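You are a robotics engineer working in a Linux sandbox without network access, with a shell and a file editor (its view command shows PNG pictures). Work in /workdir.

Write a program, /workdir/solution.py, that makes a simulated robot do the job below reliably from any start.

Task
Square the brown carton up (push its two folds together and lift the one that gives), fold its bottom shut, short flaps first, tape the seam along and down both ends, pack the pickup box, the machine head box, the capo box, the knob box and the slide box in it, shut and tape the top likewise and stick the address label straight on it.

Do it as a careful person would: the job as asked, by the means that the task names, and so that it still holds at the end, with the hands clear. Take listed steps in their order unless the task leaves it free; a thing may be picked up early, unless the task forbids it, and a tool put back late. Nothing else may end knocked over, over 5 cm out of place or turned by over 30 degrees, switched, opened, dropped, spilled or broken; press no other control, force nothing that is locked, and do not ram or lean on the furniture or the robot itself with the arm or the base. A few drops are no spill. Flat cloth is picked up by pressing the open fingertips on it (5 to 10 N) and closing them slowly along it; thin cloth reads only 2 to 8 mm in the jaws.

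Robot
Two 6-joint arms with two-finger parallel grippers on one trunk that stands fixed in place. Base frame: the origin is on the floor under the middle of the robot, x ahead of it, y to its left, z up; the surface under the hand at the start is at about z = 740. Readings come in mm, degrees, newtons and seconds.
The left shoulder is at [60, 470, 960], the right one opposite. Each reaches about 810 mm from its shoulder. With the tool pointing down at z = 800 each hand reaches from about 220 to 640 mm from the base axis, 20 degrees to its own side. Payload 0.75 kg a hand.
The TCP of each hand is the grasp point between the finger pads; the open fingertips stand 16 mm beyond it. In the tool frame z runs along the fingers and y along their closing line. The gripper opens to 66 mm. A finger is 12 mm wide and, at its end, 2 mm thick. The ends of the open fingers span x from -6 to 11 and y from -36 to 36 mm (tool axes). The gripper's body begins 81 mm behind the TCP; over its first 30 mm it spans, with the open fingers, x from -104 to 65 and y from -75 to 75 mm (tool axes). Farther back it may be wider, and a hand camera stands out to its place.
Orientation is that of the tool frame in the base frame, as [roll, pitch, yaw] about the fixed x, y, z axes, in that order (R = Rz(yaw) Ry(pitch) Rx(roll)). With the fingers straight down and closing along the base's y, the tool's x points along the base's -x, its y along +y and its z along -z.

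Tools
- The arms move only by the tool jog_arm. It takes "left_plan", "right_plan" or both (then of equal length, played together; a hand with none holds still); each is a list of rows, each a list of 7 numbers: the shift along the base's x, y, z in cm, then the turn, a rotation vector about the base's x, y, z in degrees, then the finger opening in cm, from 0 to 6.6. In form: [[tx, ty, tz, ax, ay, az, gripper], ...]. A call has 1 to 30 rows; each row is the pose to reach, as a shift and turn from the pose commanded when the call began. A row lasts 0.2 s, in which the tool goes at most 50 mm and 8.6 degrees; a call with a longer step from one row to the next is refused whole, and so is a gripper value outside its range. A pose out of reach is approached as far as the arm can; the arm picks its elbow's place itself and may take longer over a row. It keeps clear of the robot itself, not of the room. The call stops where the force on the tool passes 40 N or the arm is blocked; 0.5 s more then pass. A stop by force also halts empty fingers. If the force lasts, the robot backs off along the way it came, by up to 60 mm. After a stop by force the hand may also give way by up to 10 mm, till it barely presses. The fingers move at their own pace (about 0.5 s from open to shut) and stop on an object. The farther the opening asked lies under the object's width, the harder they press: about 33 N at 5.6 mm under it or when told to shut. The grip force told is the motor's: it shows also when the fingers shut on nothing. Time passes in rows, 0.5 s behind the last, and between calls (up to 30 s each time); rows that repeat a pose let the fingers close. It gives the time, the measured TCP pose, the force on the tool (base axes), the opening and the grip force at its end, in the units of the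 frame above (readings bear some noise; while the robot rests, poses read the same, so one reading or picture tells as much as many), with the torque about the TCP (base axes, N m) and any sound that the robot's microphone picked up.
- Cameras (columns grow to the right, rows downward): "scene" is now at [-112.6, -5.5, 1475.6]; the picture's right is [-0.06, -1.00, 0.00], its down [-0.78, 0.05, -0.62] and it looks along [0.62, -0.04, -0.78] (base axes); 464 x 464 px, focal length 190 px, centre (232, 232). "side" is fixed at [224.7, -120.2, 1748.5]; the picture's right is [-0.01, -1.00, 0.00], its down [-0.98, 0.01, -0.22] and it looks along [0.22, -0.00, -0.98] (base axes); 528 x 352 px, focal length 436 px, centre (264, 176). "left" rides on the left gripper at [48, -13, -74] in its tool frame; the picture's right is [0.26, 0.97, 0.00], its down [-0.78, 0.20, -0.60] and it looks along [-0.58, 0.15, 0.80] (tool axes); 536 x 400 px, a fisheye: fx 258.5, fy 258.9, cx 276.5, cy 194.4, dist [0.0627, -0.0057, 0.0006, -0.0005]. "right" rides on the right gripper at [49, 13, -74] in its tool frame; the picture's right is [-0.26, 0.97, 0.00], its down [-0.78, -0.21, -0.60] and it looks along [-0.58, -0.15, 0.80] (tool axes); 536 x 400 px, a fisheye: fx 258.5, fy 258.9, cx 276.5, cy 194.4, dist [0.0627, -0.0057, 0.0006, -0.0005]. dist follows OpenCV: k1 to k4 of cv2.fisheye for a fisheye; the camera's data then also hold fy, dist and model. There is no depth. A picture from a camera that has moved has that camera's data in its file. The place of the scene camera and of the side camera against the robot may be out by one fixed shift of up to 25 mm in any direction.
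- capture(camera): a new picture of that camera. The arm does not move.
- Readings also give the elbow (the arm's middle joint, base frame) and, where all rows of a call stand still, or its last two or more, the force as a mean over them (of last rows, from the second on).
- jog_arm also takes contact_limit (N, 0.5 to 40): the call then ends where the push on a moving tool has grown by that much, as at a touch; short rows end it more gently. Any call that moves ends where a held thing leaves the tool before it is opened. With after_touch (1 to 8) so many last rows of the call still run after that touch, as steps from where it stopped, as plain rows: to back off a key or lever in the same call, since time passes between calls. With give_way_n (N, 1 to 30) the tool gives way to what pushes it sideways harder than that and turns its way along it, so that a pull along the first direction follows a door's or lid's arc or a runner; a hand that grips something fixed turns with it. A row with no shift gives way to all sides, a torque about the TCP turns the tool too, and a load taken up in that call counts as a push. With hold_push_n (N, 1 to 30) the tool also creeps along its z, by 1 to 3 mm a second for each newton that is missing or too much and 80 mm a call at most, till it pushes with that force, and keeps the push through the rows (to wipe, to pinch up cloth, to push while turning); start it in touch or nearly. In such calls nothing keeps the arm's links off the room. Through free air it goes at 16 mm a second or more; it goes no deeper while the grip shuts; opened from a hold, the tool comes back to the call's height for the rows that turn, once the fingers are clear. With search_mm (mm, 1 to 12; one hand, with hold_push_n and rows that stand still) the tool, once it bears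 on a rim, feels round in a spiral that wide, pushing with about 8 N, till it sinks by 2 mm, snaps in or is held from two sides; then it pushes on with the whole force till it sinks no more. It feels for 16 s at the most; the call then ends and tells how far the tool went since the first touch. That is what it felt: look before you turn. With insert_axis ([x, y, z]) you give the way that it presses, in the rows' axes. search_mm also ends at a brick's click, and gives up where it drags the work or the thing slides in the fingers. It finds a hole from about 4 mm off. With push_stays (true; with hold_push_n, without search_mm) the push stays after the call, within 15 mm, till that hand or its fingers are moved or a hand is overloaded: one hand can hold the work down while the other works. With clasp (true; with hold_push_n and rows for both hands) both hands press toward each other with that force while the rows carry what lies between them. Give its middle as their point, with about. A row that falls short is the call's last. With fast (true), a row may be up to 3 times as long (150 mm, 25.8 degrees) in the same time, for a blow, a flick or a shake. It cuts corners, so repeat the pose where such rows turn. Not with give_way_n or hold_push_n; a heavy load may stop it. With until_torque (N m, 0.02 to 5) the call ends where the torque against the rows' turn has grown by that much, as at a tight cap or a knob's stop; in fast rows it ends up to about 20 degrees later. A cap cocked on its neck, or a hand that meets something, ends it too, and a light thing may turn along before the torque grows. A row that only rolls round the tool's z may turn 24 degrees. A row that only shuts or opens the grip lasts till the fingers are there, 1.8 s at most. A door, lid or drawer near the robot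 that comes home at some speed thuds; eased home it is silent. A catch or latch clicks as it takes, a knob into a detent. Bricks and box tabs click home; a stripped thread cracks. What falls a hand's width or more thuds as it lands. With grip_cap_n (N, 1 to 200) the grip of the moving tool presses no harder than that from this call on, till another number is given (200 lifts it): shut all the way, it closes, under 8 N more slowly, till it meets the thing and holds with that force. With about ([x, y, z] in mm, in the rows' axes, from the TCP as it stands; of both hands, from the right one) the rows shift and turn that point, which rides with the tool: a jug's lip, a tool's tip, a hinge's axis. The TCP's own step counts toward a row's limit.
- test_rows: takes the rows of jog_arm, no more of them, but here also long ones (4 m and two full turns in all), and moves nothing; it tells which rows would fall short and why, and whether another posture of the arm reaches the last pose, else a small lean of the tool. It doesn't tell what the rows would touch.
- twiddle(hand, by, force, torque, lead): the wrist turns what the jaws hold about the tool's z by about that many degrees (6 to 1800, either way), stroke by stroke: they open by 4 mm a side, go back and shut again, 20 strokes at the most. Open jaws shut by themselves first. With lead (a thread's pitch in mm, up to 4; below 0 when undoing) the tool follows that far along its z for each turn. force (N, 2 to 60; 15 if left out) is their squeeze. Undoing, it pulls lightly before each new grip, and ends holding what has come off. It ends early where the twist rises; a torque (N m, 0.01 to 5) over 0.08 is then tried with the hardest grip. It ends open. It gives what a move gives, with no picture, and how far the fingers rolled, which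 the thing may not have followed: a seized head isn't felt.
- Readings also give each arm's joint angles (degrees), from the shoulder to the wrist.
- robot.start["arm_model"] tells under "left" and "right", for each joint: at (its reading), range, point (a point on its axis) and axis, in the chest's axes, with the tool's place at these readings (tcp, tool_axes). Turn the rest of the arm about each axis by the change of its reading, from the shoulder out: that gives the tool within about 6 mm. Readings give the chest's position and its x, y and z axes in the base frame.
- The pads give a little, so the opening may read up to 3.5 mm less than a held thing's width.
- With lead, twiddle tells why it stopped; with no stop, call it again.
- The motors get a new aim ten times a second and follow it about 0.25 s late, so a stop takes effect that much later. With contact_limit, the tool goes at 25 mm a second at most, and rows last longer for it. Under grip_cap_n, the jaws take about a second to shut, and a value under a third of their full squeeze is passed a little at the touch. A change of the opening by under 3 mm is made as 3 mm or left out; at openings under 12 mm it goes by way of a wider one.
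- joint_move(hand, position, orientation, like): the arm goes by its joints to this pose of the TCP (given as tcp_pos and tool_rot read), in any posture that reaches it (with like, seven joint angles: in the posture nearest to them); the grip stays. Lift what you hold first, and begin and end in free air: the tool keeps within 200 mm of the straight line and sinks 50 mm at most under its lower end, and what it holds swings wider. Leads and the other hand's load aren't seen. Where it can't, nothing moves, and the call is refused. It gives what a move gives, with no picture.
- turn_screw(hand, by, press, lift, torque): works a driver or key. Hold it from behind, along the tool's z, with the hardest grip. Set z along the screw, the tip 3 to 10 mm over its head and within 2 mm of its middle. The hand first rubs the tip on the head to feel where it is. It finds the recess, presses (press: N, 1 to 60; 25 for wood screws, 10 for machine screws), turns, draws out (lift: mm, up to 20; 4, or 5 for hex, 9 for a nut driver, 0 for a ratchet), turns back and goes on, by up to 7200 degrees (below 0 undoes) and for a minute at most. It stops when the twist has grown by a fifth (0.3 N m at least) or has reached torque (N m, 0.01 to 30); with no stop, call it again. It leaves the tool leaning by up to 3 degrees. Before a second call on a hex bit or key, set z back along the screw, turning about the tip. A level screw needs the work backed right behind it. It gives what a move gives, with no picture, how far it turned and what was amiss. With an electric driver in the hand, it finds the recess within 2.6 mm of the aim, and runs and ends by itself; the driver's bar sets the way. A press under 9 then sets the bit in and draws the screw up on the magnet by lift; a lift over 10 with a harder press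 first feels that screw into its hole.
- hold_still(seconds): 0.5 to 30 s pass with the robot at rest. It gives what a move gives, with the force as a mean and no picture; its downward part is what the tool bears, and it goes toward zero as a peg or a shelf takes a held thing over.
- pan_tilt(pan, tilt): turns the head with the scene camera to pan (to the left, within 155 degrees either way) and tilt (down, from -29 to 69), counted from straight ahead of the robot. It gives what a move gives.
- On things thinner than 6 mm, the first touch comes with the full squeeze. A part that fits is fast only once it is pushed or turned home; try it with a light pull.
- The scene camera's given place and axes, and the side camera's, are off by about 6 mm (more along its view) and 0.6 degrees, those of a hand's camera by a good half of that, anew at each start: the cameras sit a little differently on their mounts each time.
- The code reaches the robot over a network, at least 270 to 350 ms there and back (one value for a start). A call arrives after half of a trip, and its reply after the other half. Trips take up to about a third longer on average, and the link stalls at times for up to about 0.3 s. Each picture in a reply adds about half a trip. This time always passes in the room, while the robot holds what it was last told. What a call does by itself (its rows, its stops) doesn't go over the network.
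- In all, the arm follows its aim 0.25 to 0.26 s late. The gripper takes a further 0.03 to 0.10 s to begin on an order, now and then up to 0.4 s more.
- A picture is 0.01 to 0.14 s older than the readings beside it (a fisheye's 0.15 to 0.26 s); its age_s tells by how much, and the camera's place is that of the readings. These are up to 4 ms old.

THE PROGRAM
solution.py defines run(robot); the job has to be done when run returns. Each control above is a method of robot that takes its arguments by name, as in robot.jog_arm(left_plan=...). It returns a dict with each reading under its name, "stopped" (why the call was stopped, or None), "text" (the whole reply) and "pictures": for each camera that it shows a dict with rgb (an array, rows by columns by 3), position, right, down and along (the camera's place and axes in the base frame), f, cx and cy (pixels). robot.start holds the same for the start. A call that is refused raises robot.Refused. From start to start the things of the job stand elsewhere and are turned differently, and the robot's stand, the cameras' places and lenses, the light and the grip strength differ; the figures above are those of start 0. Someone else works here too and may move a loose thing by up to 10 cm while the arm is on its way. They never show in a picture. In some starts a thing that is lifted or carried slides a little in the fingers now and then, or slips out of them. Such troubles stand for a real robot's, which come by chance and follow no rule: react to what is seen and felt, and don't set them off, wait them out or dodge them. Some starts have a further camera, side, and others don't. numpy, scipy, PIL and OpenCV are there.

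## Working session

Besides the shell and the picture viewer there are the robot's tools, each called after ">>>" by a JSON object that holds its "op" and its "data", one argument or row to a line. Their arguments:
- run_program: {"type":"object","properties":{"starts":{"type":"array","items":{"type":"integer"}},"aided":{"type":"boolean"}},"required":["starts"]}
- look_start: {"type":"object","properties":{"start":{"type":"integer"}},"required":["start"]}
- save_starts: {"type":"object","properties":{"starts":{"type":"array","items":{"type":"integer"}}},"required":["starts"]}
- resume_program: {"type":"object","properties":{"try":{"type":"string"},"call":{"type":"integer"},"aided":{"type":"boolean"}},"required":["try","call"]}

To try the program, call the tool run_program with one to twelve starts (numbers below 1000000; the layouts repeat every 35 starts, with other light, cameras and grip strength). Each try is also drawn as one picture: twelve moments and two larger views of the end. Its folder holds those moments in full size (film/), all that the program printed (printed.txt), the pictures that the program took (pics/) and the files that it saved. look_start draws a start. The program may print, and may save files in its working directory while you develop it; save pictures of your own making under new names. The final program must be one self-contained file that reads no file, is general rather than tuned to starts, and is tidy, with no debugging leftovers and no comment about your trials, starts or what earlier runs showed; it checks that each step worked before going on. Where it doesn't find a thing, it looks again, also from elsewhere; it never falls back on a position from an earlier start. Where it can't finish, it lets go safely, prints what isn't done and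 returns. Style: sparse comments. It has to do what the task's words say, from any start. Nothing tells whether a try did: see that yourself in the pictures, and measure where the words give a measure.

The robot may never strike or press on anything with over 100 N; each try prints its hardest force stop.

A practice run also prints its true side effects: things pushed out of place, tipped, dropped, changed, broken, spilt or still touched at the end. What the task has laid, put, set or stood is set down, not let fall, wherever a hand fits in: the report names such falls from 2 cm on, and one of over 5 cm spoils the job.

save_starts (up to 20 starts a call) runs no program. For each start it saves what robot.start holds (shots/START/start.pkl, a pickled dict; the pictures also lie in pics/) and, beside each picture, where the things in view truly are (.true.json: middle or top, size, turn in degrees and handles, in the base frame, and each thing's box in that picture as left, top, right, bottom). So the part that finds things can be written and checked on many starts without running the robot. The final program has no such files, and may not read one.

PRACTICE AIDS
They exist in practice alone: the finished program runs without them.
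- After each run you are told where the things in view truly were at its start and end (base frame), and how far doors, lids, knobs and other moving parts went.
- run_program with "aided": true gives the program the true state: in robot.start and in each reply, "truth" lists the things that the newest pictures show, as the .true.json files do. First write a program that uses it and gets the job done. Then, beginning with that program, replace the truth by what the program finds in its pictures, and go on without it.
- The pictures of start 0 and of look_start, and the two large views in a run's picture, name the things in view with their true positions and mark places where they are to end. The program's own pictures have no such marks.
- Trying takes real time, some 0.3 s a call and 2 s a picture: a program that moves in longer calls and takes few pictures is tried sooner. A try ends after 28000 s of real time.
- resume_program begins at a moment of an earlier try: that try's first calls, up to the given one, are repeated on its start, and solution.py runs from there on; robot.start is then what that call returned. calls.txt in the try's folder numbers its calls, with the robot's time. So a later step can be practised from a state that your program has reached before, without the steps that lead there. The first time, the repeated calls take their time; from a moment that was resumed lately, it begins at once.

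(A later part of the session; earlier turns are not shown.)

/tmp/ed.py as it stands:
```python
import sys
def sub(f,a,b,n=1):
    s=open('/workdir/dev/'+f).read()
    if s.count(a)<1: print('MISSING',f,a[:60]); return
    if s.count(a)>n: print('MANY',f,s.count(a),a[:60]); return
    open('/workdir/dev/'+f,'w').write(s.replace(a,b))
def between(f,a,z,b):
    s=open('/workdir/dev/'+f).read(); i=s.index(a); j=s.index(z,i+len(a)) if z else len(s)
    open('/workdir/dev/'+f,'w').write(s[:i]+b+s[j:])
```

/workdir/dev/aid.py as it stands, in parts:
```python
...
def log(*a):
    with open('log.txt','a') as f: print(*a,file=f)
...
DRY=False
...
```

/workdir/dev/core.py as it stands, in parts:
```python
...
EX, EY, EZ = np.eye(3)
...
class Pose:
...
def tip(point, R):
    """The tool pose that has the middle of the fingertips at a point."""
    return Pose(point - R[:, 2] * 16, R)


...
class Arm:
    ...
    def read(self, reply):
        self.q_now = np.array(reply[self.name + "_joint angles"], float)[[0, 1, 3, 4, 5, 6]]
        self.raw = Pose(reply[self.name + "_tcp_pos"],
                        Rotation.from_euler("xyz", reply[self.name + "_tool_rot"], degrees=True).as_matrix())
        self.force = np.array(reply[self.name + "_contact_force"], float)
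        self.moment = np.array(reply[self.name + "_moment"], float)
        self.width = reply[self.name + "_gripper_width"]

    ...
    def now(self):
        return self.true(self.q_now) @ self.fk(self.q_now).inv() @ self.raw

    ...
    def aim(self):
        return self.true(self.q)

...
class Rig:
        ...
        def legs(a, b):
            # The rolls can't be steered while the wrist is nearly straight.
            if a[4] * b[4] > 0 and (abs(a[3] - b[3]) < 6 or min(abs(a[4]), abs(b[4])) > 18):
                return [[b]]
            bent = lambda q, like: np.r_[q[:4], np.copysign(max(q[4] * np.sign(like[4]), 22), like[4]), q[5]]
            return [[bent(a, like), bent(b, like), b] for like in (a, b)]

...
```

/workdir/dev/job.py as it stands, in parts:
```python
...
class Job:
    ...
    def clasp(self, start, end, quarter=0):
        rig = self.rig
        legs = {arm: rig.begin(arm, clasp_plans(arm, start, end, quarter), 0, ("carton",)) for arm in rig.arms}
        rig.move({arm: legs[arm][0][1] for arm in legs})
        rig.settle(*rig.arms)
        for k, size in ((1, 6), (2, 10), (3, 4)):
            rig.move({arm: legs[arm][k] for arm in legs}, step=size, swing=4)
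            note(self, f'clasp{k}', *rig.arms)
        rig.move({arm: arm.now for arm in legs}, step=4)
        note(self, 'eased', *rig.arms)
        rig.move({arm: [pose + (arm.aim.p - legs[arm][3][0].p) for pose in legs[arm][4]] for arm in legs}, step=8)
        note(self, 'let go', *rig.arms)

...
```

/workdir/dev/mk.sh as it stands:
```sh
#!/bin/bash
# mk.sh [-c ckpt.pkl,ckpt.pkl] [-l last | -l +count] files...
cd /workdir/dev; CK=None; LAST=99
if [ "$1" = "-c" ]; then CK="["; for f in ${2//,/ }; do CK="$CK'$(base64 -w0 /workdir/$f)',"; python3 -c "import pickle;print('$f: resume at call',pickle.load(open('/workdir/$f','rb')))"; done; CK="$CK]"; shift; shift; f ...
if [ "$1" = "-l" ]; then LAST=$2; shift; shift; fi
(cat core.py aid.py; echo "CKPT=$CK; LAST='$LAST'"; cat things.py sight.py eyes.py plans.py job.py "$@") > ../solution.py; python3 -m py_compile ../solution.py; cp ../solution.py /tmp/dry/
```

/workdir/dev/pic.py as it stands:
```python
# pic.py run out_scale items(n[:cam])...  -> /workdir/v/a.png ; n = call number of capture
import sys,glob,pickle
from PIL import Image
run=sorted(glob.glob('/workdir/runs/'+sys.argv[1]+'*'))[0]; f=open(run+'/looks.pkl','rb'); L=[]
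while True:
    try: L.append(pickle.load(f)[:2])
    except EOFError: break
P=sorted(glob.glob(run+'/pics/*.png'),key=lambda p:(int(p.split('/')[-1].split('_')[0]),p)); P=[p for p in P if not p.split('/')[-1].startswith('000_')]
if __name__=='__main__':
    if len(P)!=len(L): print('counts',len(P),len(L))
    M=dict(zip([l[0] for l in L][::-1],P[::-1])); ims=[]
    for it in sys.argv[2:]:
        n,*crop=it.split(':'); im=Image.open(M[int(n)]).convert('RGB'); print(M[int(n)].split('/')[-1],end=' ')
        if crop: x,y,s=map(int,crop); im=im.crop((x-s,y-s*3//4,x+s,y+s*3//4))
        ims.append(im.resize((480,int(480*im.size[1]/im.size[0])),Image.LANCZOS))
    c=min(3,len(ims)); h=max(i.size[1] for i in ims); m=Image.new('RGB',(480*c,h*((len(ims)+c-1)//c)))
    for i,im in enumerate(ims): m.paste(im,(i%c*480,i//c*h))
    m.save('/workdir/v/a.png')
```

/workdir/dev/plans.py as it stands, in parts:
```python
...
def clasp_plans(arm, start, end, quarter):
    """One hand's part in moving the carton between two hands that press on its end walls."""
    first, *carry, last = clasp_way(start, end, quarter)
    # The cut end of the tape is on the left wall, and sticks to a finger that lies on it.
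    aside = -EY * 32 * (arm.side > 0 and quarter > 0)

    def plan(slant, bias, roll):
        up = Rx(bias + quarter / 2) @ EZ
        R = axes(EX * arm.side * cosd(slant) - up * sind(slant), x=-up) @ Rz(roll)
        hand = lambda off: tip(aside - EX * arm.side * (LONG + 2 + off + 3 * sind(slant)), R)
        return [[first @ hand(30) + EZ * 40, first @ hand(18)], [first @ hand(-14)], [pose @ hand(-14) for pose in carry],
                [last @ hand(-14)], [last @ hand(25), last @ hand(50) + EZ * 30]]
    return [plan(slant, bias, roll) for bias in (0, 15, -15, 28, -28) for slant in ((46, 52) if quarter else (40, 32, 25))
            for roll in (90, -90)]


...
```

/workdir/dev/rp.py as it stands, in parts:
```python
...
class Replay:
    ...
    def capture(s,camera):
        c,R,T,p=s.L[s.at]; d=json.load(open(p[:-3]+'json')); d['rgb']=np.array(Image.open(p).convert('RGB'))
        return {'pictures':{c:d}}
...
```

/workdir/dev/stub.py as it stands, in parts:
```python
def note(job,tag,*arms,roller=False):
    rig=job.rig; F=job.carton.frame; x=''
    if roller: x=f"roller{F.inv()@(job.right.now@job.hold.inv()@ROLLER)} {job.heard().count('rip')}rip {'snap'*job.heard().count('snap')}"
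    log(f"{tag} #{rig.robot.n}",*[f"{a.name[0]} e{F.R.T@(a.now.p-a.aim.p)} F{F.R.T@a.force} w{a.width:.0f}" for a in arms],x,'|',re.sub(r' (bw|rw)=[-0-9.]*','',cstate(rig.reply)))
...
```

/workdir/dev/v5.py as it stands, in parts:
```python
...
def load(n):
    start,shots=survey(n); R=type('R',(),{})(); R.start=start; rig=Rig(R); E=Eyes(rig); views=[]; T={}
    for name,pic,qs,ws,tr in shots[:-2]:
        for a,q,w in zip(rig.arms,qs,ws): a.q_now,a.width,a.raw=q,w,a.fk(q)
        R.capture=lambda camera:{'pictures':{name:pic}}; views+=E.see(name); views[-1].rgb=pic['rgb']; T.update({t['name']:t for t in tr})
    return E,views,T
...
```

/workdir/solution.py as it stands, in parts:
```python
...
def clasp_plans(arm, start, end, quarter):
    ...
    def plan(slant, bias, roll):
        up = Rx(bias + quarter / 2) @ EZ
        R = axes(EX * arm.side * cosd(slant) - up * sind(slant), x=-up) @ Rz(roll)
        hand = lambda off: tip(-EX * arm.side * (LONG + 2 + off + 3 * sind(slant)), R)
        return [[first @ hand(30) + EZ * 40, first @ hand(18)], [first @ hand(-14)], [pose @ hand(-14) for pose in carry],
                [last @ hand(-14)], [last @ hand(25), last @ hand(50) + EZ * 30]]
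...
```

```bash
cd /workdir; for r in 082_start13 085_start13 082_start6 082_start0 082_start4 082_start26; do echo == $r; grep -E "clasp|eased|let go|begin clasp" runs/$r/log.txt | /tmp/f 260; done; ls runs/085_start13 | head -30
```

```text
== 082_start13
creased #329 l e[ 3.2 -7. -3.8] F[-4.5 -6.8 2.3] w0 r e[ 0.5 7.7 11.9] F[ 2.3 1.9 17.7] w46 | C[432, -147, 742] yaw-104 bbf=-1.1 lbf=84.7 lw=92.3 
creased #374 l e[-1.9 -2.4 -4.8] F[ -9.2 -10.1 2.2] w0 r e[-2.6 9.2 17.7] F[ 6. -0.4 24.3] w46 | C[446, -146, 742] yaw-112.8 lbf=91.2 lw=89.2 
begin clasp left 6.6 [10] 20 [ 79. 28.2 92.3 -60.3 39.4 -46.3]
begin clasp right 2.2 [12] 20 [ -9.8 27.2 121.6 93.2 76. -136. ]
clasp1 #594 l e[-6.1 -0.2 -2.5] F[-21.6 1.6 6.5] w0 r e[18.2 4.3 1.2] F[15.7 2.4 -0.2] w0 | C[312, -224, 872] yaw-59 tilt90 bbf=90 fbf=89.9 lbf=89.7.9 lw=88 rbf=89.7 
clasp2 #595 l e[-17.3 -16.8 -13.5] F[-14.6 -2.9 7.5] w0 r e[ 7.2 -0.9 1.2] F[ 3.8 -5.1 1.9] w0 | C[450, -162, 907] yaw-61 tilt177 bbf=89.9 fbf=89.9 lbf=89.7.9 lw=88 rbf=89.7 
clasp3 #596 l e[-14.5 -19.6 -1.8] F[-20.2 -4. 13.8] w0 r e[10.1 -0.7 1.2] F[8.8 0.4 3.7] w0 | C[446, -167, 905] yaw-61 tilt180 bbf=89.9 fbf=89.9 lbf=89.7.9 lw=88 rbf=89.7 
eased #597 l e[-11.1 -7.7 -0.6] F[ 9.4 5.4 10.7] w0 r e[0.4 2.6 2. ] F[ 0.7 2.4 -2.6] w0 | C[432, -161, 906] yaw-61 tilt180 bbf=89.9 fbf=89.8 lbf=89.7.9 lw=88 rbf=89.7 
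let go #598 l e[-16.7 -16.1 -11.6] F[ 5. 1.7 -4.5] w0 r e[-0. -0.3 1.6] F[ 0.1 0.3 -2.2] w0 | C[394, -111, 916] yaw-63 tilt176 bbf=89.9 fbf=89.8.9 lbf=89.7.9 lw=88 
begin clasp left 2.3 [1] 30 [ 92.1 -15.2 149.4 101.7 -43. 21.4]
begin clasp right 2.8 [18] 30 [ 31.8 53.6 46. 60. 83.2 -42. ]
clasp1 #624 l e[-5.3 -2.8 -4.1] F[-15.4 2.4 2.3] w0 r e[20.4 0.1 -1.7] F[14. 7.1 -0.4] w0 | C[339, 101, 926] yaw-33 tilt168 bbf=89.5 fbf=89.7.9 ltf=1.4 lw=88 
clasp2 #626 l e[-9.4 -5.2 -8.6] F[-19.3 8.2 0.1] w0 r e[16.7 -8. -2.8] F[18.9 -2.2 -3.6] w0 | C[416, -160, 916] yaw-49 tilt164 bbf=89.5 btf=1.2 fbf=89.7.9 ltf=1.5 lw=88 
clasp3 #627 l e[-7.6 -4.1 -9.1] F[-14.7 4. 1.2] w0 r e[17.7 -9.3 -2.1] F[16.3 -5.5 2.4] w0 | C[414, -163, 913] yaw-50 tilt171 bbf=89.5 fbf=89.7.9 ltf=1.5 lw=88 
eased #628 l e[-1. 0.7 -2.4] F[-1.1 0.9 0.2] w0 r e[ 0. -2.1 -2.5] F[ 1.6 1.3 -1.1] w0 | C[403, -175, 905] yaw-52 tilt180 bbf=89.5 fbf=89.7 ftf=1 ltf=1.4 lw=88 
let go #629 l e[ 0.5 -0.5 -0.3] F[ 4.2 -3. -3.1] w0 r e[1.5 0.3 0.2] F[ 0.4 0.3 -2.3] w0 | C[403, -175, 905] yaw-52 tilt180 bbf=89.5 fbf=89.7 ftf=1 ltf=1.4 lw=88 
== 085_start13
begin clasp left 2.8 [10] 20 [ 82.7 29.9 89.3 -59.1 42.7 -45.5]
begin clasp right 2.2 [12] 20 [ -9.8 27.1 121.8 93.3 76. -136. ]
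clasp1 #592 l e[-4.4 -3.4 -2.1] F[-20.9 0.6 5.7] w0 r e[19.6 4.8 1.9] F[15.7 4.8 -0.5] w0 | C[314, -227, 872] yaw-58 tilt90 bbf=90 fbf=89.9 lbf=89.7.9 lw=88.1 rbf=89.7 
clasp2 #593 l e[-4.9 4. -3. ] F[-21. -0. 4.4] w0 r e[19.4 -2.8 0.6] F[ 9.8 -5.8 3. ] w0 | C[485, -161, 912] yaw-65 tilt156 bbf=89.9 fbf=89.9 lbf=89.7.9 lw=88.1 rbf=89.7 
clasp3 #594 l e[-2.2 6.2 11.8] F[-27.8 0.8 13.3] w0 r e[22. -1.9 1.7] F[15. -0.1 6.9] w0 | C[487, -163, 911] yaw-66 tilt156 bbf=89.9 fbf=89.9 lbf=89.7.9 lw=88.1 rbf=89.7 
eased #595 l e[-0.2 0.7 0.9] F[ 2.2 1.2 -4.2] w0 r e[1.4 1.8 1.2] F[ 0.2 2.1 -2.3] w0 | C[488, -163, 912] yaw-66 tilt156 bbf=89.9 fbf=89.8 lbf=89.7.9 lw=88.1 rbf=89.7 
let go #596 l e[-1.8 -0.2 -2.8] F[ 5.9 1.8 -2. ] w0 r e[1.6 0.6 3.6] F[-2.4 -3.5 -1.1] w0 | C[421, -126, 912] yaw-77 tilt170 bbf=89.9 fbf=89.8.9 lbf=89.7.9 lw=88.1 rbf=89.7 
== 082_start6
creased #368 l e[-1.8 1.6 -4.9] F[-9.2 -4.4 1.3] w0 r e[ 2. 5.5 11.9] F[2.8 1.6 0.2] w45 | C[497, -291, 759] yaw-86 tilt8 bbf=-2.2 lbf=5.8 lw=130.9 
begin clasp left 6.5 [5] 30 [ 46.7 48.4 73.4 105.1 27.2 -24.4]
begin clasp right 1.1 [0] 30 [-12.1 42.7 74.8 44.3 89.2 -34.6]
clasp1 #391 l e[-0.6 -0.3 -0.4] F[-6.4 -3. 2.3] w0 r e[0.3 2.6 2.8] F[ 3. 6.4 -2.7] w0 | C[486, -262, 742] yaw-76 bbf=-1.1 lbf=1.3 lw=28.6 
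clasp2 #392 l e[-1.1 -0.6 -0.6] F[ 5.1 2.8 -3.1] w0 r e[ 1.1 -0.3 4.6] F[ 2. 3.6 -1.1] w0 | C[485, -262, 742] yaw-76 bbf=-1.1 lbf=1.3 lw=32.7 
clasp3 #393 l e[-1.3 1.1 0.4] F[-5.9 -3.7 2.2] w0 r e[-0.1 -1.3 4. ] F[0.8 0.6 2.5] w0 | C[485, -262, 742] yaw-76 bbf=-1.1 lbf=1.3 lw=29 
eased #394 l e[ 0.2 1.3 -0.2] F[ 3.5 2.2 -0.9] w0 r e[ 0.9 -0.6 4.1] F[ 1.5 4.9 -2.8] w0 | C[485, -262, 742] yaw-76 bbf=-1.1 lbf=1.3 lw=30.7 
let go #395 l e[-0.4 0.2 -0.4] F[ 5.1 4.4 -2.8] w0 r e[1. 0.6 4.2] F[-0.9 0.5 -2.7] w0 | C[485, -262, 742] yaw-76 bbf=-1.1 lbf=1.3 lw=36.1 
creased #478 l e[ 2.3 -10.8 -2.4] F[ 0.8 -4.2 -3. ] w0 r e[ 4.3 8.1 17.9] F[ 4.7 2.1 19.9] w46 | C[451, -197, 742] yaw-86 bbf=-1.2 lbf=84.7 lw=87.6 
begin clasp left 3.7 [3] 20 [ 80.3 37.2 81. -60.7 59.7 135.6]
begin clasp right 2.1 [12] 20 [ -9.4 30.9 112.9 84.2 78.6 -128.6]
clasp1 #633 l e[-4.7 -2. -1.8] F[-20.7 3.5 4. ] w0 r e[15.1 2.9 2.3] F[14.9 2.5 -3.9] w0 | C[325, -245, 872] yaw-54 tilt90 bbf=90.2 fbf=90.2 lbf=89.9 lw=89.8 rbf=89.9 
clasp2 #634 l e[-4. 2.9 -5.9] F[-14.8 -0.3 1.6] w0 r e[15.7 -4.2 -1.9] F[ 5.8 -7.6 0.1] w0 | C[452, -177, 918] yaw-66 tilt179 bbf=90.2 fbf=90.2 lbf=89.9 lw=89.8 rbf=89.9 
clasp3 #635 l e[-2.9 3.4 -1.3] F[-20.4 0.2 5.4] w0 r e[16.6 -4.7 -1.2] F[12.7 -1.7 2.8] w0 | C[454, -180, 905] yaw-67 tilt180 bbf=90.1 fbf=90.2 lbf=89.9 lw=89.8 rbf=89.9 
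eased #636 l e[ 0.1 0.6 -0.6] F[-8.1 -2.3 2.1] w0 r e[ 1.1 -0.4 -0.1] F[ 0.3 0.6 -1.9] w0 | C[454, -180, 905] yaw-67 tilt180 bbf=90.1 fbf=90.2 lbf=89.9 lw=89.8 rbf=89.9 
let go #637 l e[-0.5 1.4 -0.4] F[ 6. 1. -2.5] w0 r e[1.6 0.6 3.4] F[-1.1 -0.5 -2.3] w0 | C[454, -180, 905] yaw-67 tilt180 fbf=90.2 ftf=1 lbf=89.9 lw=89.8 rbf=89.9 
== 082_start0
creased #309 l e[ 6.1 -8.7 2.2] F[-3.6 -7.1 3.7] w0 r e[2.7 7.9 8.5] F[ 2.2 2.3 11.7] w45 | C[431, -259, 742] yaw-112 bbf=-7.4 lbf=49.8 lw=98.7 
begin clasp left inf None 30 None
begin clasp left 5.7 [19] 30 [ 68.7 21.7 104.4 91.5 -14.8 -25.1]
begin clasp right 1.2 [0] 30 [ -6. 18.9 105.2 48.5 82.9 -41.1]
clasp1 #432 l e[-5.3 2.7 -3.1] F[-31.2 -0.7 8.6] w0 r e[20.8 3.6 0.6] F[25.4 5.5 0.2] w0 | C[292, -229, 871] yaw-72 tilt90 fbf=6.6 lbf=67.7 ltf=1.4 lw=90 rbf=68.7 
clasp2 #433 l e[-5.1 -5.6 -9.5] F[-18.8 -3.8 -0.2] w0 r e[21. 2.1 -1.8] F[12.1 -1.7 0. ] w0 | C[316, -237, 875] yaw-52 tilt90 fbf=6.5 lbf=67.5 ltf=1.4 lw=89.9 rbf=68.7 
clasp3 #434 l e[-3.3 -7.1 -3. ] F[-15.8 -4.6 6.9] w0 r e[21.7 3.4 0.6] F[18.7 8.4 8.6] w0 | C[317, -239, 871] yaw-52 tilt90 fbf=6.5 lbf=67.4 ltf=1.4 lw=90 rbf=68.7 
eased #435 l e[-1.5 -0.1 -2.6] F[0.8 1.5 0.8] w0 r e[0.6 0.2 0.5] F[ 0.2 0.5 -2.3] w0 | C[317, -238, 871] yaw-52 tilt90 fbf=6.5 lbf=67.3 ltf=1.4 lw=89.9 rbf=68.7 
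let go #436 l e[-0.8 0.6 -1.5] F[ 4.3 -0.4 -2.4] w0 r e[ 0.4 -0.3 0.2] F[-2.6 -7.8 1.1] w0 | C[317, -238, 871] yaw-52 tilt90 bbf=1.4 fbf=6.5 lbf=67.3 ltf=1.4 lw=89.9 rbf=68.7 
begin clasp left 2.0 [4] 30 [ 74.3 28.3 100.2 67.7 -25.3 -143.6]
begin clasp right 1.5 [1] 30 [ 0.8 46. 57.3 42.1 108.3 141.6]
clasp1 #737 l e[-7. -7.5 -9.4] F[-21.3 1.8 3.1] w0 r e[20.5 -5.4 1.2] F[22.7 5.4 0.3] w0 | C[341, -269, 871] yaw-49 tilt90 bbf=90.2 fbf=90.2 lbf=89.9 ltf=1 lw=89.6 rbf=89.9.5 
clasp2 #738 l e[ -6.6 -6.5 -12.5] F[-9.5 -2.4 -3.3] w0 r e[20.9 -5.5 0.2] F[20. 5.3 -0.9] w0 | C[318, -237, 875] yaw-52 tilt90 bbf=90.1 fbf=90.2 lbf=89.9 ltf=1 lw=89.5 rbf=89.9.5 
clasp3 #739 l e[-6.5 -6.6 -7. ] F[-19.2 0.5 5.1] w0 r e[21. -4.5 1.2] F[20.2 -0.6 6.5] w0 | C[319, -236, 871] yaw-52 tilt90 bbf=90.1 fbf=90.1 lbf=89.9 ltf=1 lw=89.5 rbf=89.9.5 
eased #740 l e[-1.7 -0.3 -4.3] F[0.1 0.4 1. ] w0 r e[ 0.8 -0.1 0.7] F[-0.5 -0.5 -2.7] w0 | C[319, -236, 871] yaw-52 tilt90 bbf=90.1 fbf=90.1 lbf=89.8 ltf=1 lw=89.5 rbf=89.8.5 
let go #741 l e[-1.6 0.3 -2.6] F[ 4.4 -1.8 -2.4] w0 r e[ 0.6 -1.2 0.8] F[-5.5 -6.1 -0.6] w0 | C[319, -236, 871] yaw-52 tilt90 bbf=90.1 fbf=90.1 lbf=89.8 ltf=1 lw=89.5 rbf=89.8.5 
begin clasp left 8.0 [2] 20 [ 83.6 39.7 76.7 -61.7 64. -44.7]
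begin clasp right 8.9 [13] 20 [ -8.4 32.5 109.7 85.2 80.4 49.2]
clasp1 #752 l e[-5.9 -5.1 -0. ] F[-22.1 3.8 5.5] w0 r e[19.9 2.8 2.8] F[19. 3.3 -4.9] w0 | C[325, -244, 873] yaw-50 tilt90 bbf=90.1 fbf=90.1 lbf=89.8 ltf=1 lw=89.5 rbf=89.8.5 
clasp2 #753 l e[-5.5 2.1 -7.5] F[-17.1 1.2 0.1] w0 r e[18.7 -7.2 -2.5] F[ 6.7 -8.4 -0.5] w0 | C[454, -173, 915] yaw-66 tilt179 bbf=90.1 fbf=90.1 lbf=89.8 ltf=1 lw=89.5 rbf=89.8.5 
clasp3 #754 l e[-3.2 4.4 -0.9] F[-24.3 3. 7.8] w0 r e[21. -5.6 1.9] F[15.5 -1.1 7.8] w0 | C[458, -174, 905] yaw-66 tilt180 bbf=90.1 fbf=90.1 lbf=89.8 ltf=1 lw=89.5 rbf=89.8.5 
eased #755 l e[ 0. 0.2 -0. ] F[ 3. -0.3 1. ] w0 r e[1.7 1. 1.1] F[-1.2 -1. -2.8] w0 | C[459, -174, 905] yaw-66 tilt180 bbf=90 fbf=90.1 lbf=89.8 ltf=1 lw=89.5 rbf=89.8.5 
let go #756 l e[-0.7 -0.3 -1.8] F[ 6. 0.2 -2.1] w0 r e[ 0.3 -1.5 1.3] F[-2.2 -2. -2.3] w0 | C[424, -122, 905] yaw-72 tilt180 bbf=90 fbf=90.1 ftf=3.4 lbf=89.8 ltf=1 lw=89.5.5 
begin clasp left 1.9 [4] 30 [ 42.2 31.2 109.4 -54.9 -35.3 -55.9]
begin clasp right 1.1 [1] 30 [ 1.2 32.9 93.6 54. 74.8 143.2]
clasp1 #767 l e[ -9.3 6.9 -11.7] F[-21.8 -2.8 2.3] w0 r e[17.2 3.1 0.3] F[16.4 4.3 0.7] w0 | C[442, -142, 905] yaw-76 tilt180.9 fbf=90.1 ftf=3.4 ltf=1 lw=89.5.5 
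clasp2 #768 l e[ -7.4 4.6 -10.9] F[-18. -3.5 1.8] w0 r e[20.4 1.3 -3. ] F[10.7 -4.3 1.2] w0 | C[458, -171, 908] yaw-67 tilt179.9 fbf=90 ftf=3.4 ltf=1 lw=89.5.5 
clasp3 #769 l e[ -6. 3. -10.9] F[-17.9 -5. 3.3] w0 r e[21.3 3.1 0.1] F[11.4 -5.2 4.3] w0 | C[459, -173, 905] yaw-67 tilt180.9 fbf=90 ftf=3.4 ltf=1 lw=89.5.5 
eased #770 l e[-1.1 0.6 -2.1] F[-0.8 -0.1 1.8] w0 r e[ 1.2 1. -0.1] F[-1. -2.1 -0.3] w0 | C[460, -173, 905] yaw-67 tilt180.9 fbf=90 ftf=3.4 ltf=1 lw=89.5.5 
let go #771 l e[-0.6 -0.1 -2.6] F[ 2.8 0.9 -4.4] w0 r e[ 1. -1.4 0.7] F[-1.1 -1.7 -3.3] w0 | C[460, -173, 905] yaw-67 tilt180.9 fbf=90 ftf=3.4 ltf=1 lw=89.5.5 
== 082_start4
creased #317 l e[ 0.2 -4.7 -4.9] F[-9.4 -8.9 2.5] w0 r e[ 1. 10. 15.3] F[ 6.8 1.9 22.6] w46 | C[428, -126, 742] yaw-102.2 lbf=90.6 lw=88.8 
creased #353 l e[ 3. -4.1 -3. ] F[-4.5 -7.3 2.7] w0 r e[1.2 6.8 9.4] F[ 3.6 2.5 13.6] w46 | C[457, -152, 742] yaw-118 bbf=-5.4 lbf=65.1 lw=94.6 
begin clasp left inf None 30 None
begin clasp left inf None 30 None
begin clasp left inf None 30 None
begin clasp left inf None 30 None
== 082_start26
calls.txt
ck_7.pkl
ck_8.pkl
film
film.png
log.txt
looks.pkl
pics
printed.txt
solution.py
```

```bash
cd /workdir; grep -E "clasp|eased|let go|^pic" runs/084_start13/log.txt | /tmp/f 260; ls runs/084_start13/pics | grep png | tail -30; python3 - <<E
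import pickle
for r in ('084_start13','085_start13','082_start0'):
    f=open(f'runs/{r}/looks.pkl','rb'); L=[]
    while True:
        try: L.append(pickle.load(f)[:2])
        except EOFError: break
    print(r,[l for l in L if 560<l[0]<640 or (r=='082_start0' and 700<l[0]<790)])
E
```

```text
begin clasp left 6.6 [10] 20 [ 79. 28.2 92.3 -60.3 39.3 -46.3]
begin clasp right 2.2 [12] 20 [ -9.8 27.1 121.6 93.2 76. -136. ]
pic 596
clasp1 #596 l e[-5.7 -0.6 -1.5] F[-21.1 2. 5.9] w0 r e[18. 3.6 1.5] F[14.6 2.8 0.6] w0 | C[312, -224, 872] yaw-59 tilt90 bbf=90 fbf=89.9 lbf=89.7.9 lw=88 rbf=89.7 
clasp2 #597 l e[-17.4 -17.6 -13.2] F[-11.9 -1.3 5.9] w0 r e[7. 0.1 0.2] F[ 1.9 -4.8 1.6] w0 | C[449, -162, 908] yaw-61 tilt177 bbf=89.9 fbf=89.9 lbf=89.7.9 lw=88 rbf=89.7 
pic 600
clasp3 #600 l e[-15.1 -19.5 -0.2] F[-16.4 -2.7 13.6] w0 r e[ 9.1 -0.2 1.3] F[8. 1. 3.2] w0 | C[446, -166, 907] yaw-61 tilt178 bbf=89.9 fbf=89.9 lbf=89.7.9 lw=88 rbf=89.7 
pic 603
eased #603 l e[-12.2 -10.7 -2.1] F[5.7 4.1 4.5] w0 r e[1.3 3. 2.8] F[ 2.1 4.4 -3. ] w0 | C[425, -163, 905] yaw-62 tilt180 bbf=89.9 fbf=89.8 lbf=89.7.9 lw=88 rbf=89.7 
pic 606
let go #606 l e[-16.1 -17. -10.5] F[ 4.8 0.8 -3.8] w0 r e[0.7 0.9 2.1] F[-1.3 0.9 -2.7] w0 | C[386, -117, 916] yaw-67 tilt175 bbf=89.9 fbf=89.8.8 lbf=89.7.9 lw=88 
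begin clasp left 2.4 [2] 30 [ 88.3 -10.8 152. 75.1 -40.5 -139.2]
begin clasp right 1.8 [6] 30 [ 28.9 46.4 57.4 55.7 84.6 -33. ]
pic 621
clasp1 #621 l e[-6.5 -1.7 -5.3] F[-15.5 2.1 1.5] w0 r e[19.2 3. 1.1] F[14.5 7.3 0. ] w0 | C[350, 69, 924] yaw-43 tilt172 bbf=89.8 fbf=89.8.8 ltf=1.4 lw=88 
clasp2 #623 l e[-7.5 -5.6 -7.2] F[-18.2 4.2 1. ] w0 r e[18.4 -6.4 0.6] F[16.4 2.1 -2.3] w0 | C[415, -164, 914] yaw-53 tilt171 bbf=89.8 fbf=89.8.8 lbf=89.7 ltf=1.4 lw=88 
pic 626
clasp3 #626 l e[-5.3 -5.5 -5.6] F[-14.3 2.7 2.4] w0 r e[19.8 -7.2 -3.2] F[12.5 -3.3 1.6] w0 | C[414, -168, 909] yaw-53 tilt176 bbf=89.7 fbf=89.8.8 lbf=89.7 ltf=1.4 lw=88 
pic 629
eased #629 l e[-2.4 -1.6 -2.9] F[0.8 0.2 0.8] w0 r e[ 3.1 1.8 -0.1] F[-1.6 -0.5 1.6] w0 | C[409, -172, 905] yaw-53 tilt180 bbf=89.7 fbf=89.8.8 lbf=89.7 ltf=1.4 lw=88 
pic 632
let go #632 l e[-0.5 -0.4 0.3] F[ 3.1 -3.1 -2.8] w0 r e[ 2.4 -0.2 0.6] F[-4.4 -2.9 0.2] w0 | C[409, -172, 905] yaw-53 tilt180 bbf=89.7 fbf=89.8.8 lbf=89.7 ltf=1.4 lw=88 
662_left.png
663_right.png
671_left.png
672_scene.png
676_left.png
677_scene.png
679_left.png
680_scene.png
682_left.png
683_scene.png
687_scene.png
688_side.png
689_left.png
690_right.png
693_scene.png
694_side.png
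695_left.png
696_right.png
699_scene.png
700_side.png
701_left.png
702_right.png
703_scene.png
704_side.png
705_left.png
706_right.png
707_scene.png
708_side.png
709_left.png
710_right.png
084_start13 [(584, 'scene'), (585, 'side'), (586, 'left'), (587, 'right'), (595, 'left'), (596, 'scene'), (599, 'left'), (600, 'scene'), (602, 'left'), (603, 'scene'), (605, 'left'), (606, 'scene'), (609, 'scene'), (610, 'side'), (611, 'left'), (612, 'right'), (620, 'left'), (621, 'scene'), (625, 'left'), (626, 'scene'), (628, 'left'), (629, 'scene'), (631, 'left'), (632, 'scene'), (636, 'scene'), (637, 'side'), (638, 'left'), (639, 'right')]
085_start13 [(584, 'scene'), (585, 'side'), (586, 'left'), (587, 'right'), (599, 'scene'), (600, 'side'), (601, 'left'), (602, 'right'), (603, 'scene'), (604, 'side'), (605, 'left'), (606, 'right'), (617, 'scene'), (618, 'side'), (619, 'left'), (620, 'right'), (622, 'left'), (627, 'right'), (630, 'scene'), (631, 'side'), (632, 'left'), (633, 'right')]
082_start0 [(561, 'side'), (562, 'left'), (563, 'right'), (564, 'scene'), (565, 'side'), (566, 'right'), (568, 'scene'), (569, 'side'), (570, 'right'), (573, 'scene'), (574, 'side'), (575, 'right'), (581, 'scene'), (582, 'side'), (583, 'left'), (584, 'right'), (586, 'scene'), (587, 'side'), (588, 'left'), (589, 'right'), (592, 'scene'), (593, 'side'), (594, 'left'), (595, 'right'), (609, 'scene'), (610, 'side'), (611, 'left'), (612, 'right'), (631, 'scene'), (632, 'side'), (633, 'left'), (634, 'right'), (714, 'scene'), (715, 'side'), (716, 'left'), (717, 'right'), (725, 'scene'), (726, 'side'), (727, 'left'), (728, 'right'), (729, 'scene'), (730, 'side'), (731, 'left'), (732, 'right'), (745, 'scene'), (746, 'side'), (747, 'left'), (748, 'right'), (759, 'scene'), (760, 'side'), (761, 'left'), (762, 'right'),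 (775, 'scene'), (776, 'side'), (777, 'left'), (778, 'right'), (779, 'scene'), (780, 'side'), (781, 'left'), (782, 'right')]
```

```bash
cd /workdir; python3 dev/pic.py 084_start13 586:230:130:130 595:240:260:130 599:240:260:130 605:240:260:130 611:240:260:170 620:240:260:130
```

```text
counts 45 44
637_left.png 646_left.png 650_left.png 656_left.png 662_left.png 671_left.png 
```

View /workdir/v/a.png

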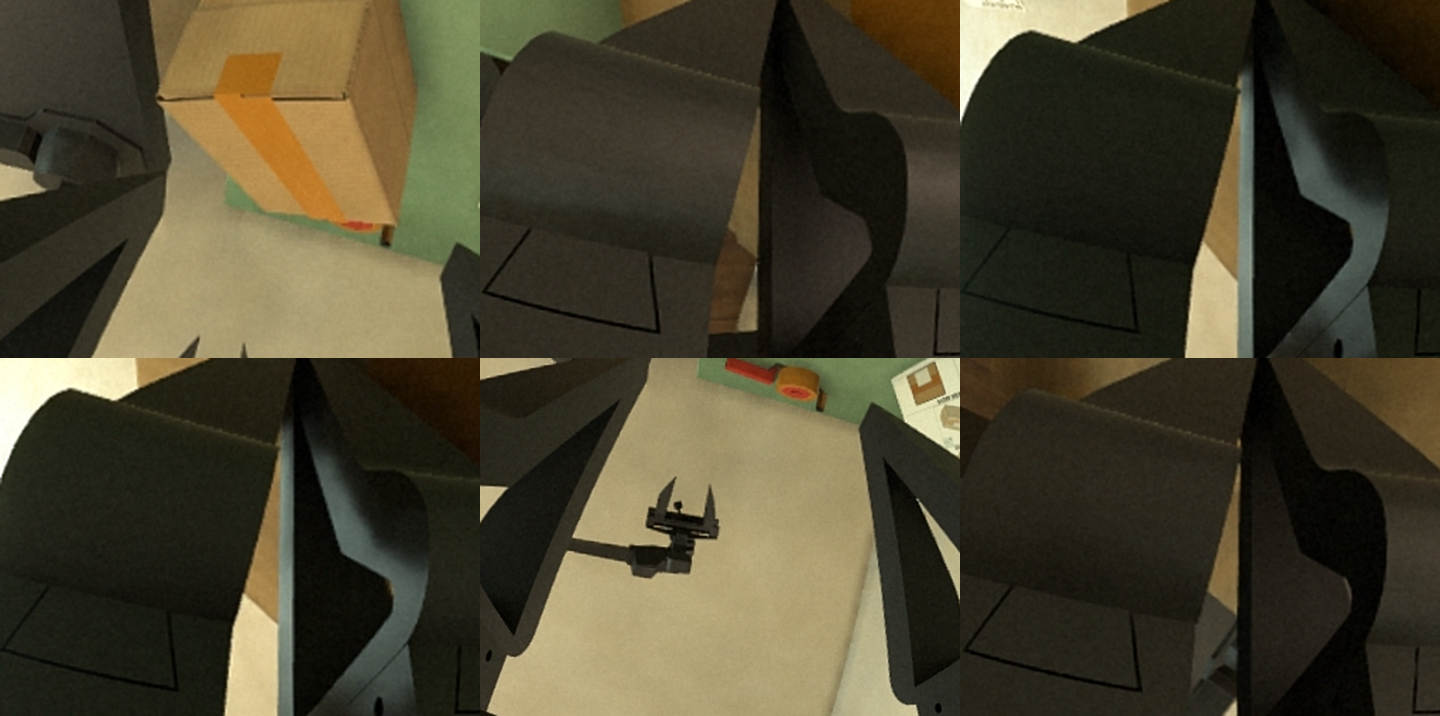

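```bash
cd /workdir; python3 dev/pic.py 084_start13 595:268:150:200 599:268:150:200 605:268:150:200 596:290:250:90 600:270:220:90 606:250:220:90
```

```text
counts 45 44
646_left.png 650_left.png 656_left.png 647_scene.png 651_scene.png 657_scene.png 
```

View /workdir/v/a.png

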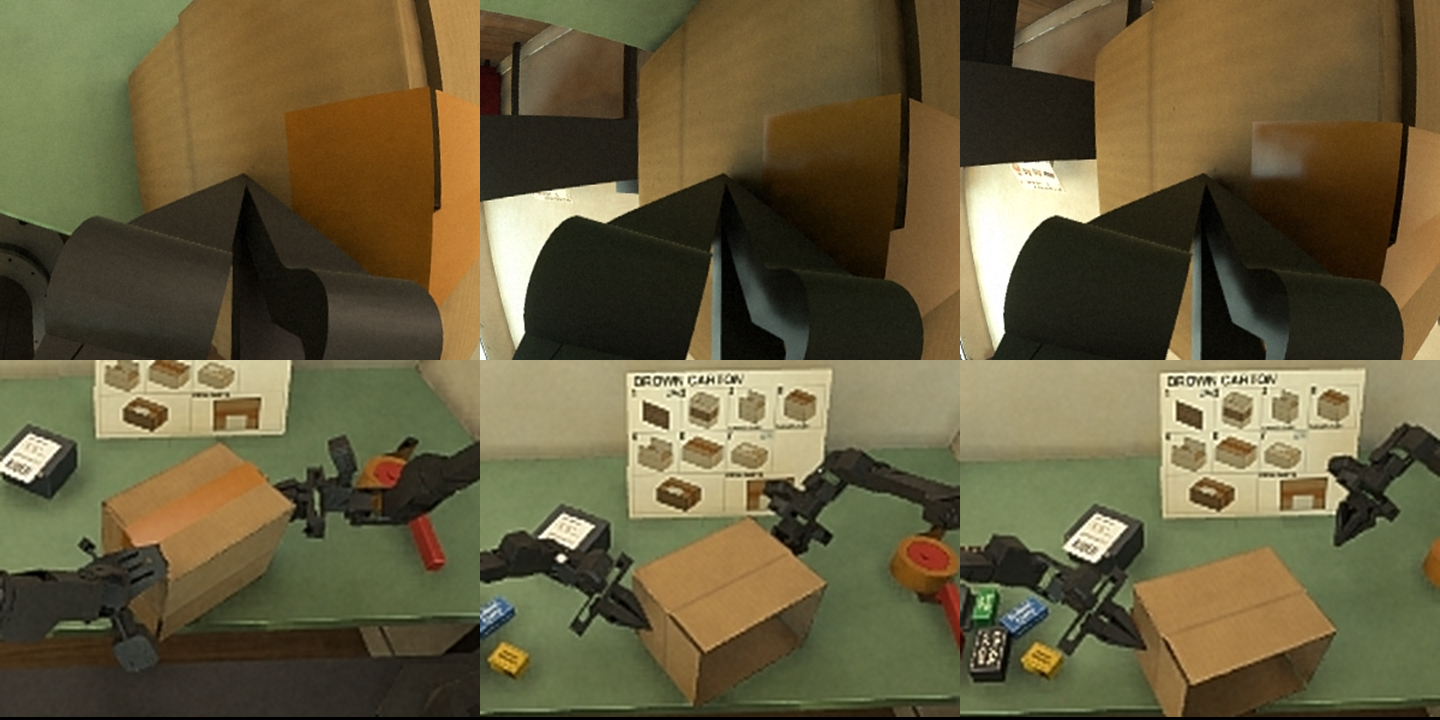

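```bash
cd /workdir; python3 dev/pic.py 084_start13 595:272:150:30 599:272:150:30 605:272:150:30 620:272:150:30 628:272:150:30 631:272:150:30
```

```text
counts 45 44
646_left.png 650_left.png 656_left.png 671_left.png 679_left.png 682_left.png 
```

View /workdir/v/a.png

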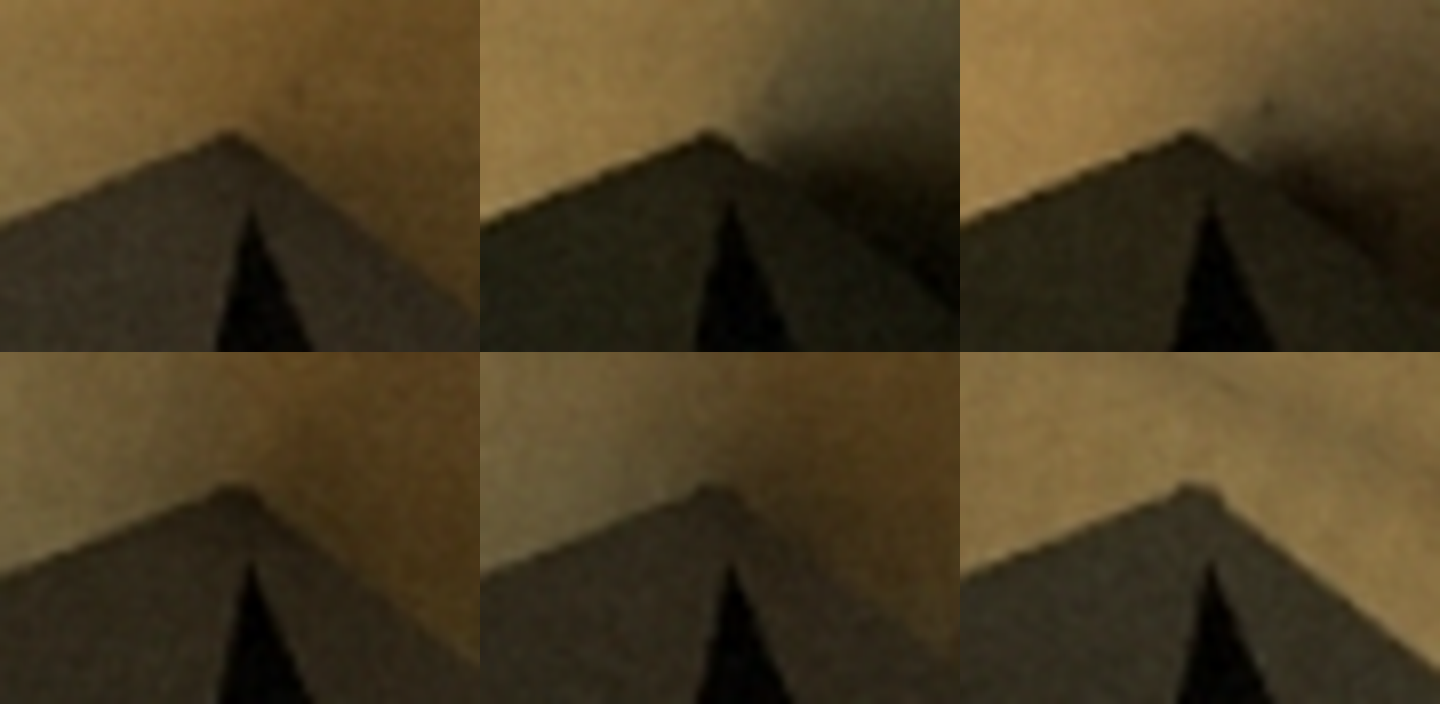

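```bash
cd /workdir/dev; cp job.py /tmp/job086.py; cp plans.py /tmp/plans086.py; python3 - <<'E'
exec(open('/tmp/ed.py').read())
sub('plans.py','''    # The cut end of the tape is on the left wall, and sticks to a finger that lies on it.
    aside = -EY * 32 * (arm.side > 0 and quarter > 0)
''','')
sub('plans.py','tip(aside - EX * arm.side *','tip(-EX * arm.side *')
sub('plans.py','''[first @ hand(-14)], [pose @ hand(-14) for pose in carry],
                [last @ hand(-14)]''','''[first @ hand(-6)], [pose @ hand(-6) for pose in carry],
                [last @ hand(-6)]''')
between('job.py','''        for k, size in ((1, 6), (2, 10), (3, 4)):''','''        rig.move({arm: arm.now for arm in legs}, step=4)''','''        rig.move({arm: legs[arm][1] for arm in legs}, step=3)
        note(self, 'clasp0', *rig.arms)
        # Fingertips that press too hard lodge in the card, so the squeeze is set by how far the arms give.
        inward = {arm: start.R[:, 0] * arm.side for arm in legs}
        more = (13 - sum((arm.aim.p - arm.now.p) @ inward[arm] for arm in legs)) / 2
        squeeze = {arm: Pose(arm.aim.R.T @ inward[arm] * more) for arm in legs}
        for k, size in ((1, 3), (2, 10), (3, 4)):
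            rig.move({arm: [pose @ squeeze[arm] for pose in legs[arm][k]] for arm in legs}, step=size, swing=4)
            note(self, f'clasp{k}', *rig.arms)
''')
E
cat > x1.py <<'E'
_move=Rig.move
def move(rig,ways,**kw):
    who=__import__('sys')._getframe(1)
    _move(rig,ways,**kw)
    if who.f_code.co_name=='clasp' and not DRY and len(ways)==2 and kw.get('step') in (3,8):
        rig.robot.capture(camera='left'); log('pic',rig.robot.n)
Rig.move=move
E
./mk.sh -c runs/082_start13/ck_6.pkl,runs/082_start0/ck_6.pkl -l +1 stub.py x1.py
```

```text
runs/082_start13/ck_6.pkl: resume at call 583
runs/082_start0/ck_6.pkl: resume at call 728
```

>>> {"op": "resume_program", "data": {
  "try": "082_start13",
  "call": 583,
  "aided": true
}}

```text
start 13: the program ran to its end; ended at 1154 s after 23 calls; force stops 0; side effects: none; picture: runs/087_start13/film.png
truly, at the start (base frame, mm): pickup box middle [351.0, 77.0, 759.0], turned -50.0 degrees; brown carton inside top [425.0, -235.0, 823.0], turned -80.0 degrees; machine head box middle [483.0, 89.0, 756.0], turned 179.0 degrees; capo box middle [464.0, 222.0, 753.0], turned -45.0 degrees; knob box middle [445.0, -37.0, 754.0], turned 57.0 degrees; slide box middle [669.0, -123.0, 756.0], turned -25.0 degrees; address label middle [609.0, 91.0, 815.0], turned -121.0 degrees; brown carton front bottom flap middle [379.0, -242.0, 742.0], turned to 0.0 degrees (shut 90.0, open 0.0); brown carton left bottom flap middle [376.0, -202.0, 748.0], turned to 0.0 degrees (shut 90.0, open 0.0); brown carton back bottom flap middle [406.0, -400.0, 751.0], turned to 0.0 degrees (shut 90.0, open 0.0); brown carton left wall middle [462.0, -187.0, 748.0], turned to 2.0 degrees (shut 90.0, open 0.0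); brown carton back wall middle [496.0, -385.0, 751.0], turned to 178.0 degrees (shut 90.0, open 0.0); brown carton front top flap middle [559.0, -212.0, 742.0], turned to 0.0 degrees (shut 90.0, open 0.0); brown carton left top flap middle [548.0, -173.0, 748.0], turned to 0.0 degrees (shut 90.0, open 0.0); brown carton back top flap middle [586.0, -369.0, 751.0], turned to 0.0 degrees (shut 90.0, open 0.0); red tape gun middle [506.0, -615.0, 769.0], turned -9.0 degrees
truly, at the end (base frame, mm): brown carton middle [460.0, -170.0, 905.0], turned -66.0 degrees; pickup box middle [382.0, 266.0, 759.0], turned -180.0 degrees; machine head box middle [381.0, 352.0, 756.0], turned 179.0 degrees; capo box middle [464.0, 222.0, 753.0], turned -45.0 degrees; knob box middle [368.0, 176.0, 754.0], turned 59.0 degrees; slide box middle [488.0, 296.0, 756.0], turned -180.0 degrees; address label middle [609.0, 91.0, 815.0], turned -121.0 degrees; brown carton right top flap middle [430.0, -319.0, 824.0], turned to -0.0 degrees (shut 90.0, open 0.0); brown carton left wall middle [412.0, -61.0, 823.0], turned to 88.0 degrees (shut 90.0, open 0.0); brown carton front top flap middle [377.0, -207.0, 905.0], turned to 0.6 degrees (shut 90.0, open 0.0); brown carton left top flap middle [332.0, -97.0, 823.0], turned to 0.9 degrees (shut 90.0, open 0.0); brown carton left bottom flap middle [472.0, -79.0, 825.0], turned to 89.7 degrees (shut 90.0, open 0.0); brown carton right wall middle [510.0, -284.0, 824.0], turned to 88.0 degrees (shut 90.0, open 0.0); brown carton front bottom flap middle [507.0, -149.0, 865.0], turned to 89.8 degrees (shut 90.0, open 0.0); red tape gun middle [510.0, -616.0, 769.0], turned -9.0 degrees; label feeder middle [631.0, 78.0, 777.0], turned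 -121.0 degrees
truly, parts that move: brown carton front bottom flap turns from 90 (shut) to 0 (open) degrees: 0 at the start, 0 to 89.9 on the way, 89.8 at the end; brown carton left bottom flap turns from 90 (shut) to 0 (open) degrees: 0 at the start, 0 to 89.7 on the way, 89.7 at the end; brown carton back bottom flap turns from 90 (shut) to 0 (open) degrees: 0 at the start, 0 to 90 on the way, 89.9 at the end; brown carton left wall turns from 90 (shut) to 0 (open) degrees: 2 at the start, 2 to 88 on the way, 88 at the end; brown carton back wall turns from 90 (shut) to 0 (open) degrees: 178 at the start, 92 to 178 on the way, 92 at the end; brown carton front top flap turns from 90 (shut) to 0 (open) degrees: 0 at the start, 0 to 0.9 on the way, 0.6 at the end; brown carton left top flap turns from 90 (shut) to 0 (open) degrees: 0 at the start, 0 to 0.9 on the way, 0.9 at the end; brown carton back top flap turns from 90 (shut) to 0 (open) degrees: 0 at the start, 0 to 1.5 on the way, 1.5 at the end
```

```bash
cd /workdir; r=$(ls -d runs/0* | tail -1); echo $r; grep -E "clasp|eased|let go|^pic|see carton|RESYNC|TEXT|STOP" $r/log.txt | /tmp/f 260
```

```text
runs/087_start13
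 see carton #587 157/6 [ 373. -180.1 922. ] -60 S skew 88(88.0) flaps [90. 92. 88. 83.]([89.7, 89.7, 89.9, 90.0]) err[-5.5 -0.6] -0.1
begin clasp left 3.7 [3] 20 [ 83. 32.8 90.2 -72.4 50.1 136.8]
RESYNC left False [-1.5 -5.1 30.9]
begin clasp right 2.2 [12] 20 [ -9.8 27.1 121.8 93.3 76. -136. ]
pic 593
clasp0 #593 l e[-2.5 -0.7 -1.9] F[-12.3 1.7 2.5] w0 r e[ 6.5 1.4 -0. ] F[7.8 2.2 0.6] w0 | C[309, -220, 872] yaw-60 tilt90 bbf=90 fbf=89.9 lbf=89.7.9 lw=88 rbf=89.7 
pic 595
clasp1 #595 l e[-3.7 -0.2 -1.8] F[-12.2 1.5 2.4] w0 r e[9.4 2. 0.2] F[ 8.8 2.5 -0.5] w0 | C[309, -221, 872] yaw-60 tilt90 bbf=90 fbf=89.9 lbf=89.7.9 lw=88 rbf=89.7 
clasp2 #596 l e[-3. 2. -5.5] F[-11.9 -1.2 1.1] w0 r e[ 9.7 -2.1 -1. ] F[ 2.4 -5.8 -0.2] w0 | C[465, -165, 916] yaw-66 tilt175 bbf=89.9 fbf=89.9 lbf=89.7.9 lw=88 rbf=89.7 
clasp3 #597 l e[-1.8 2.6 -1.7] F[-14.6 -1.1 3.8] w0 r e[10.3 -1.3 -0.8] F[ 6.1 -4.1 3. ] w0 | C[460, -170, 905] yaw-66 tilt180 bbf=89.9 fbf=89.9 lbf=89.7.9 lw=88 rbf=89.7 
eased #598 l e[-0. 0.5 -0.4] F[-4.7 -2.4 2.1] w0 r e[ 0.9 -0.7 -0.7] F[ 2.1 6.3 -2. ] w0 | C[460, -170, 905] yaw-66 tilt180 bbf=89.9 fbf=89.8 lbf=89.7.9 lw=88 rbf=89.7 
pic 600
let go #600 l e[-1.1 1. -0.9] F[ 5.7 1. -3.1] w0 r e[0.9 1.2 3.5] F[-1.1 -0.5 -2.4] w0 | C[460, -170, 905] yaw-66 tilt180 fbf=89.8.6 lbf=89.7.9 lw=88 rbf=89.7 
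 see carton #606 194/40 [ 455.7 -172.8] -66 L skew 88(88.0) flaps [ 1. -2. -0. -1.]([0.9, -0.0, 0.6, None]) err[-5.1 -2.9] 0.0
```

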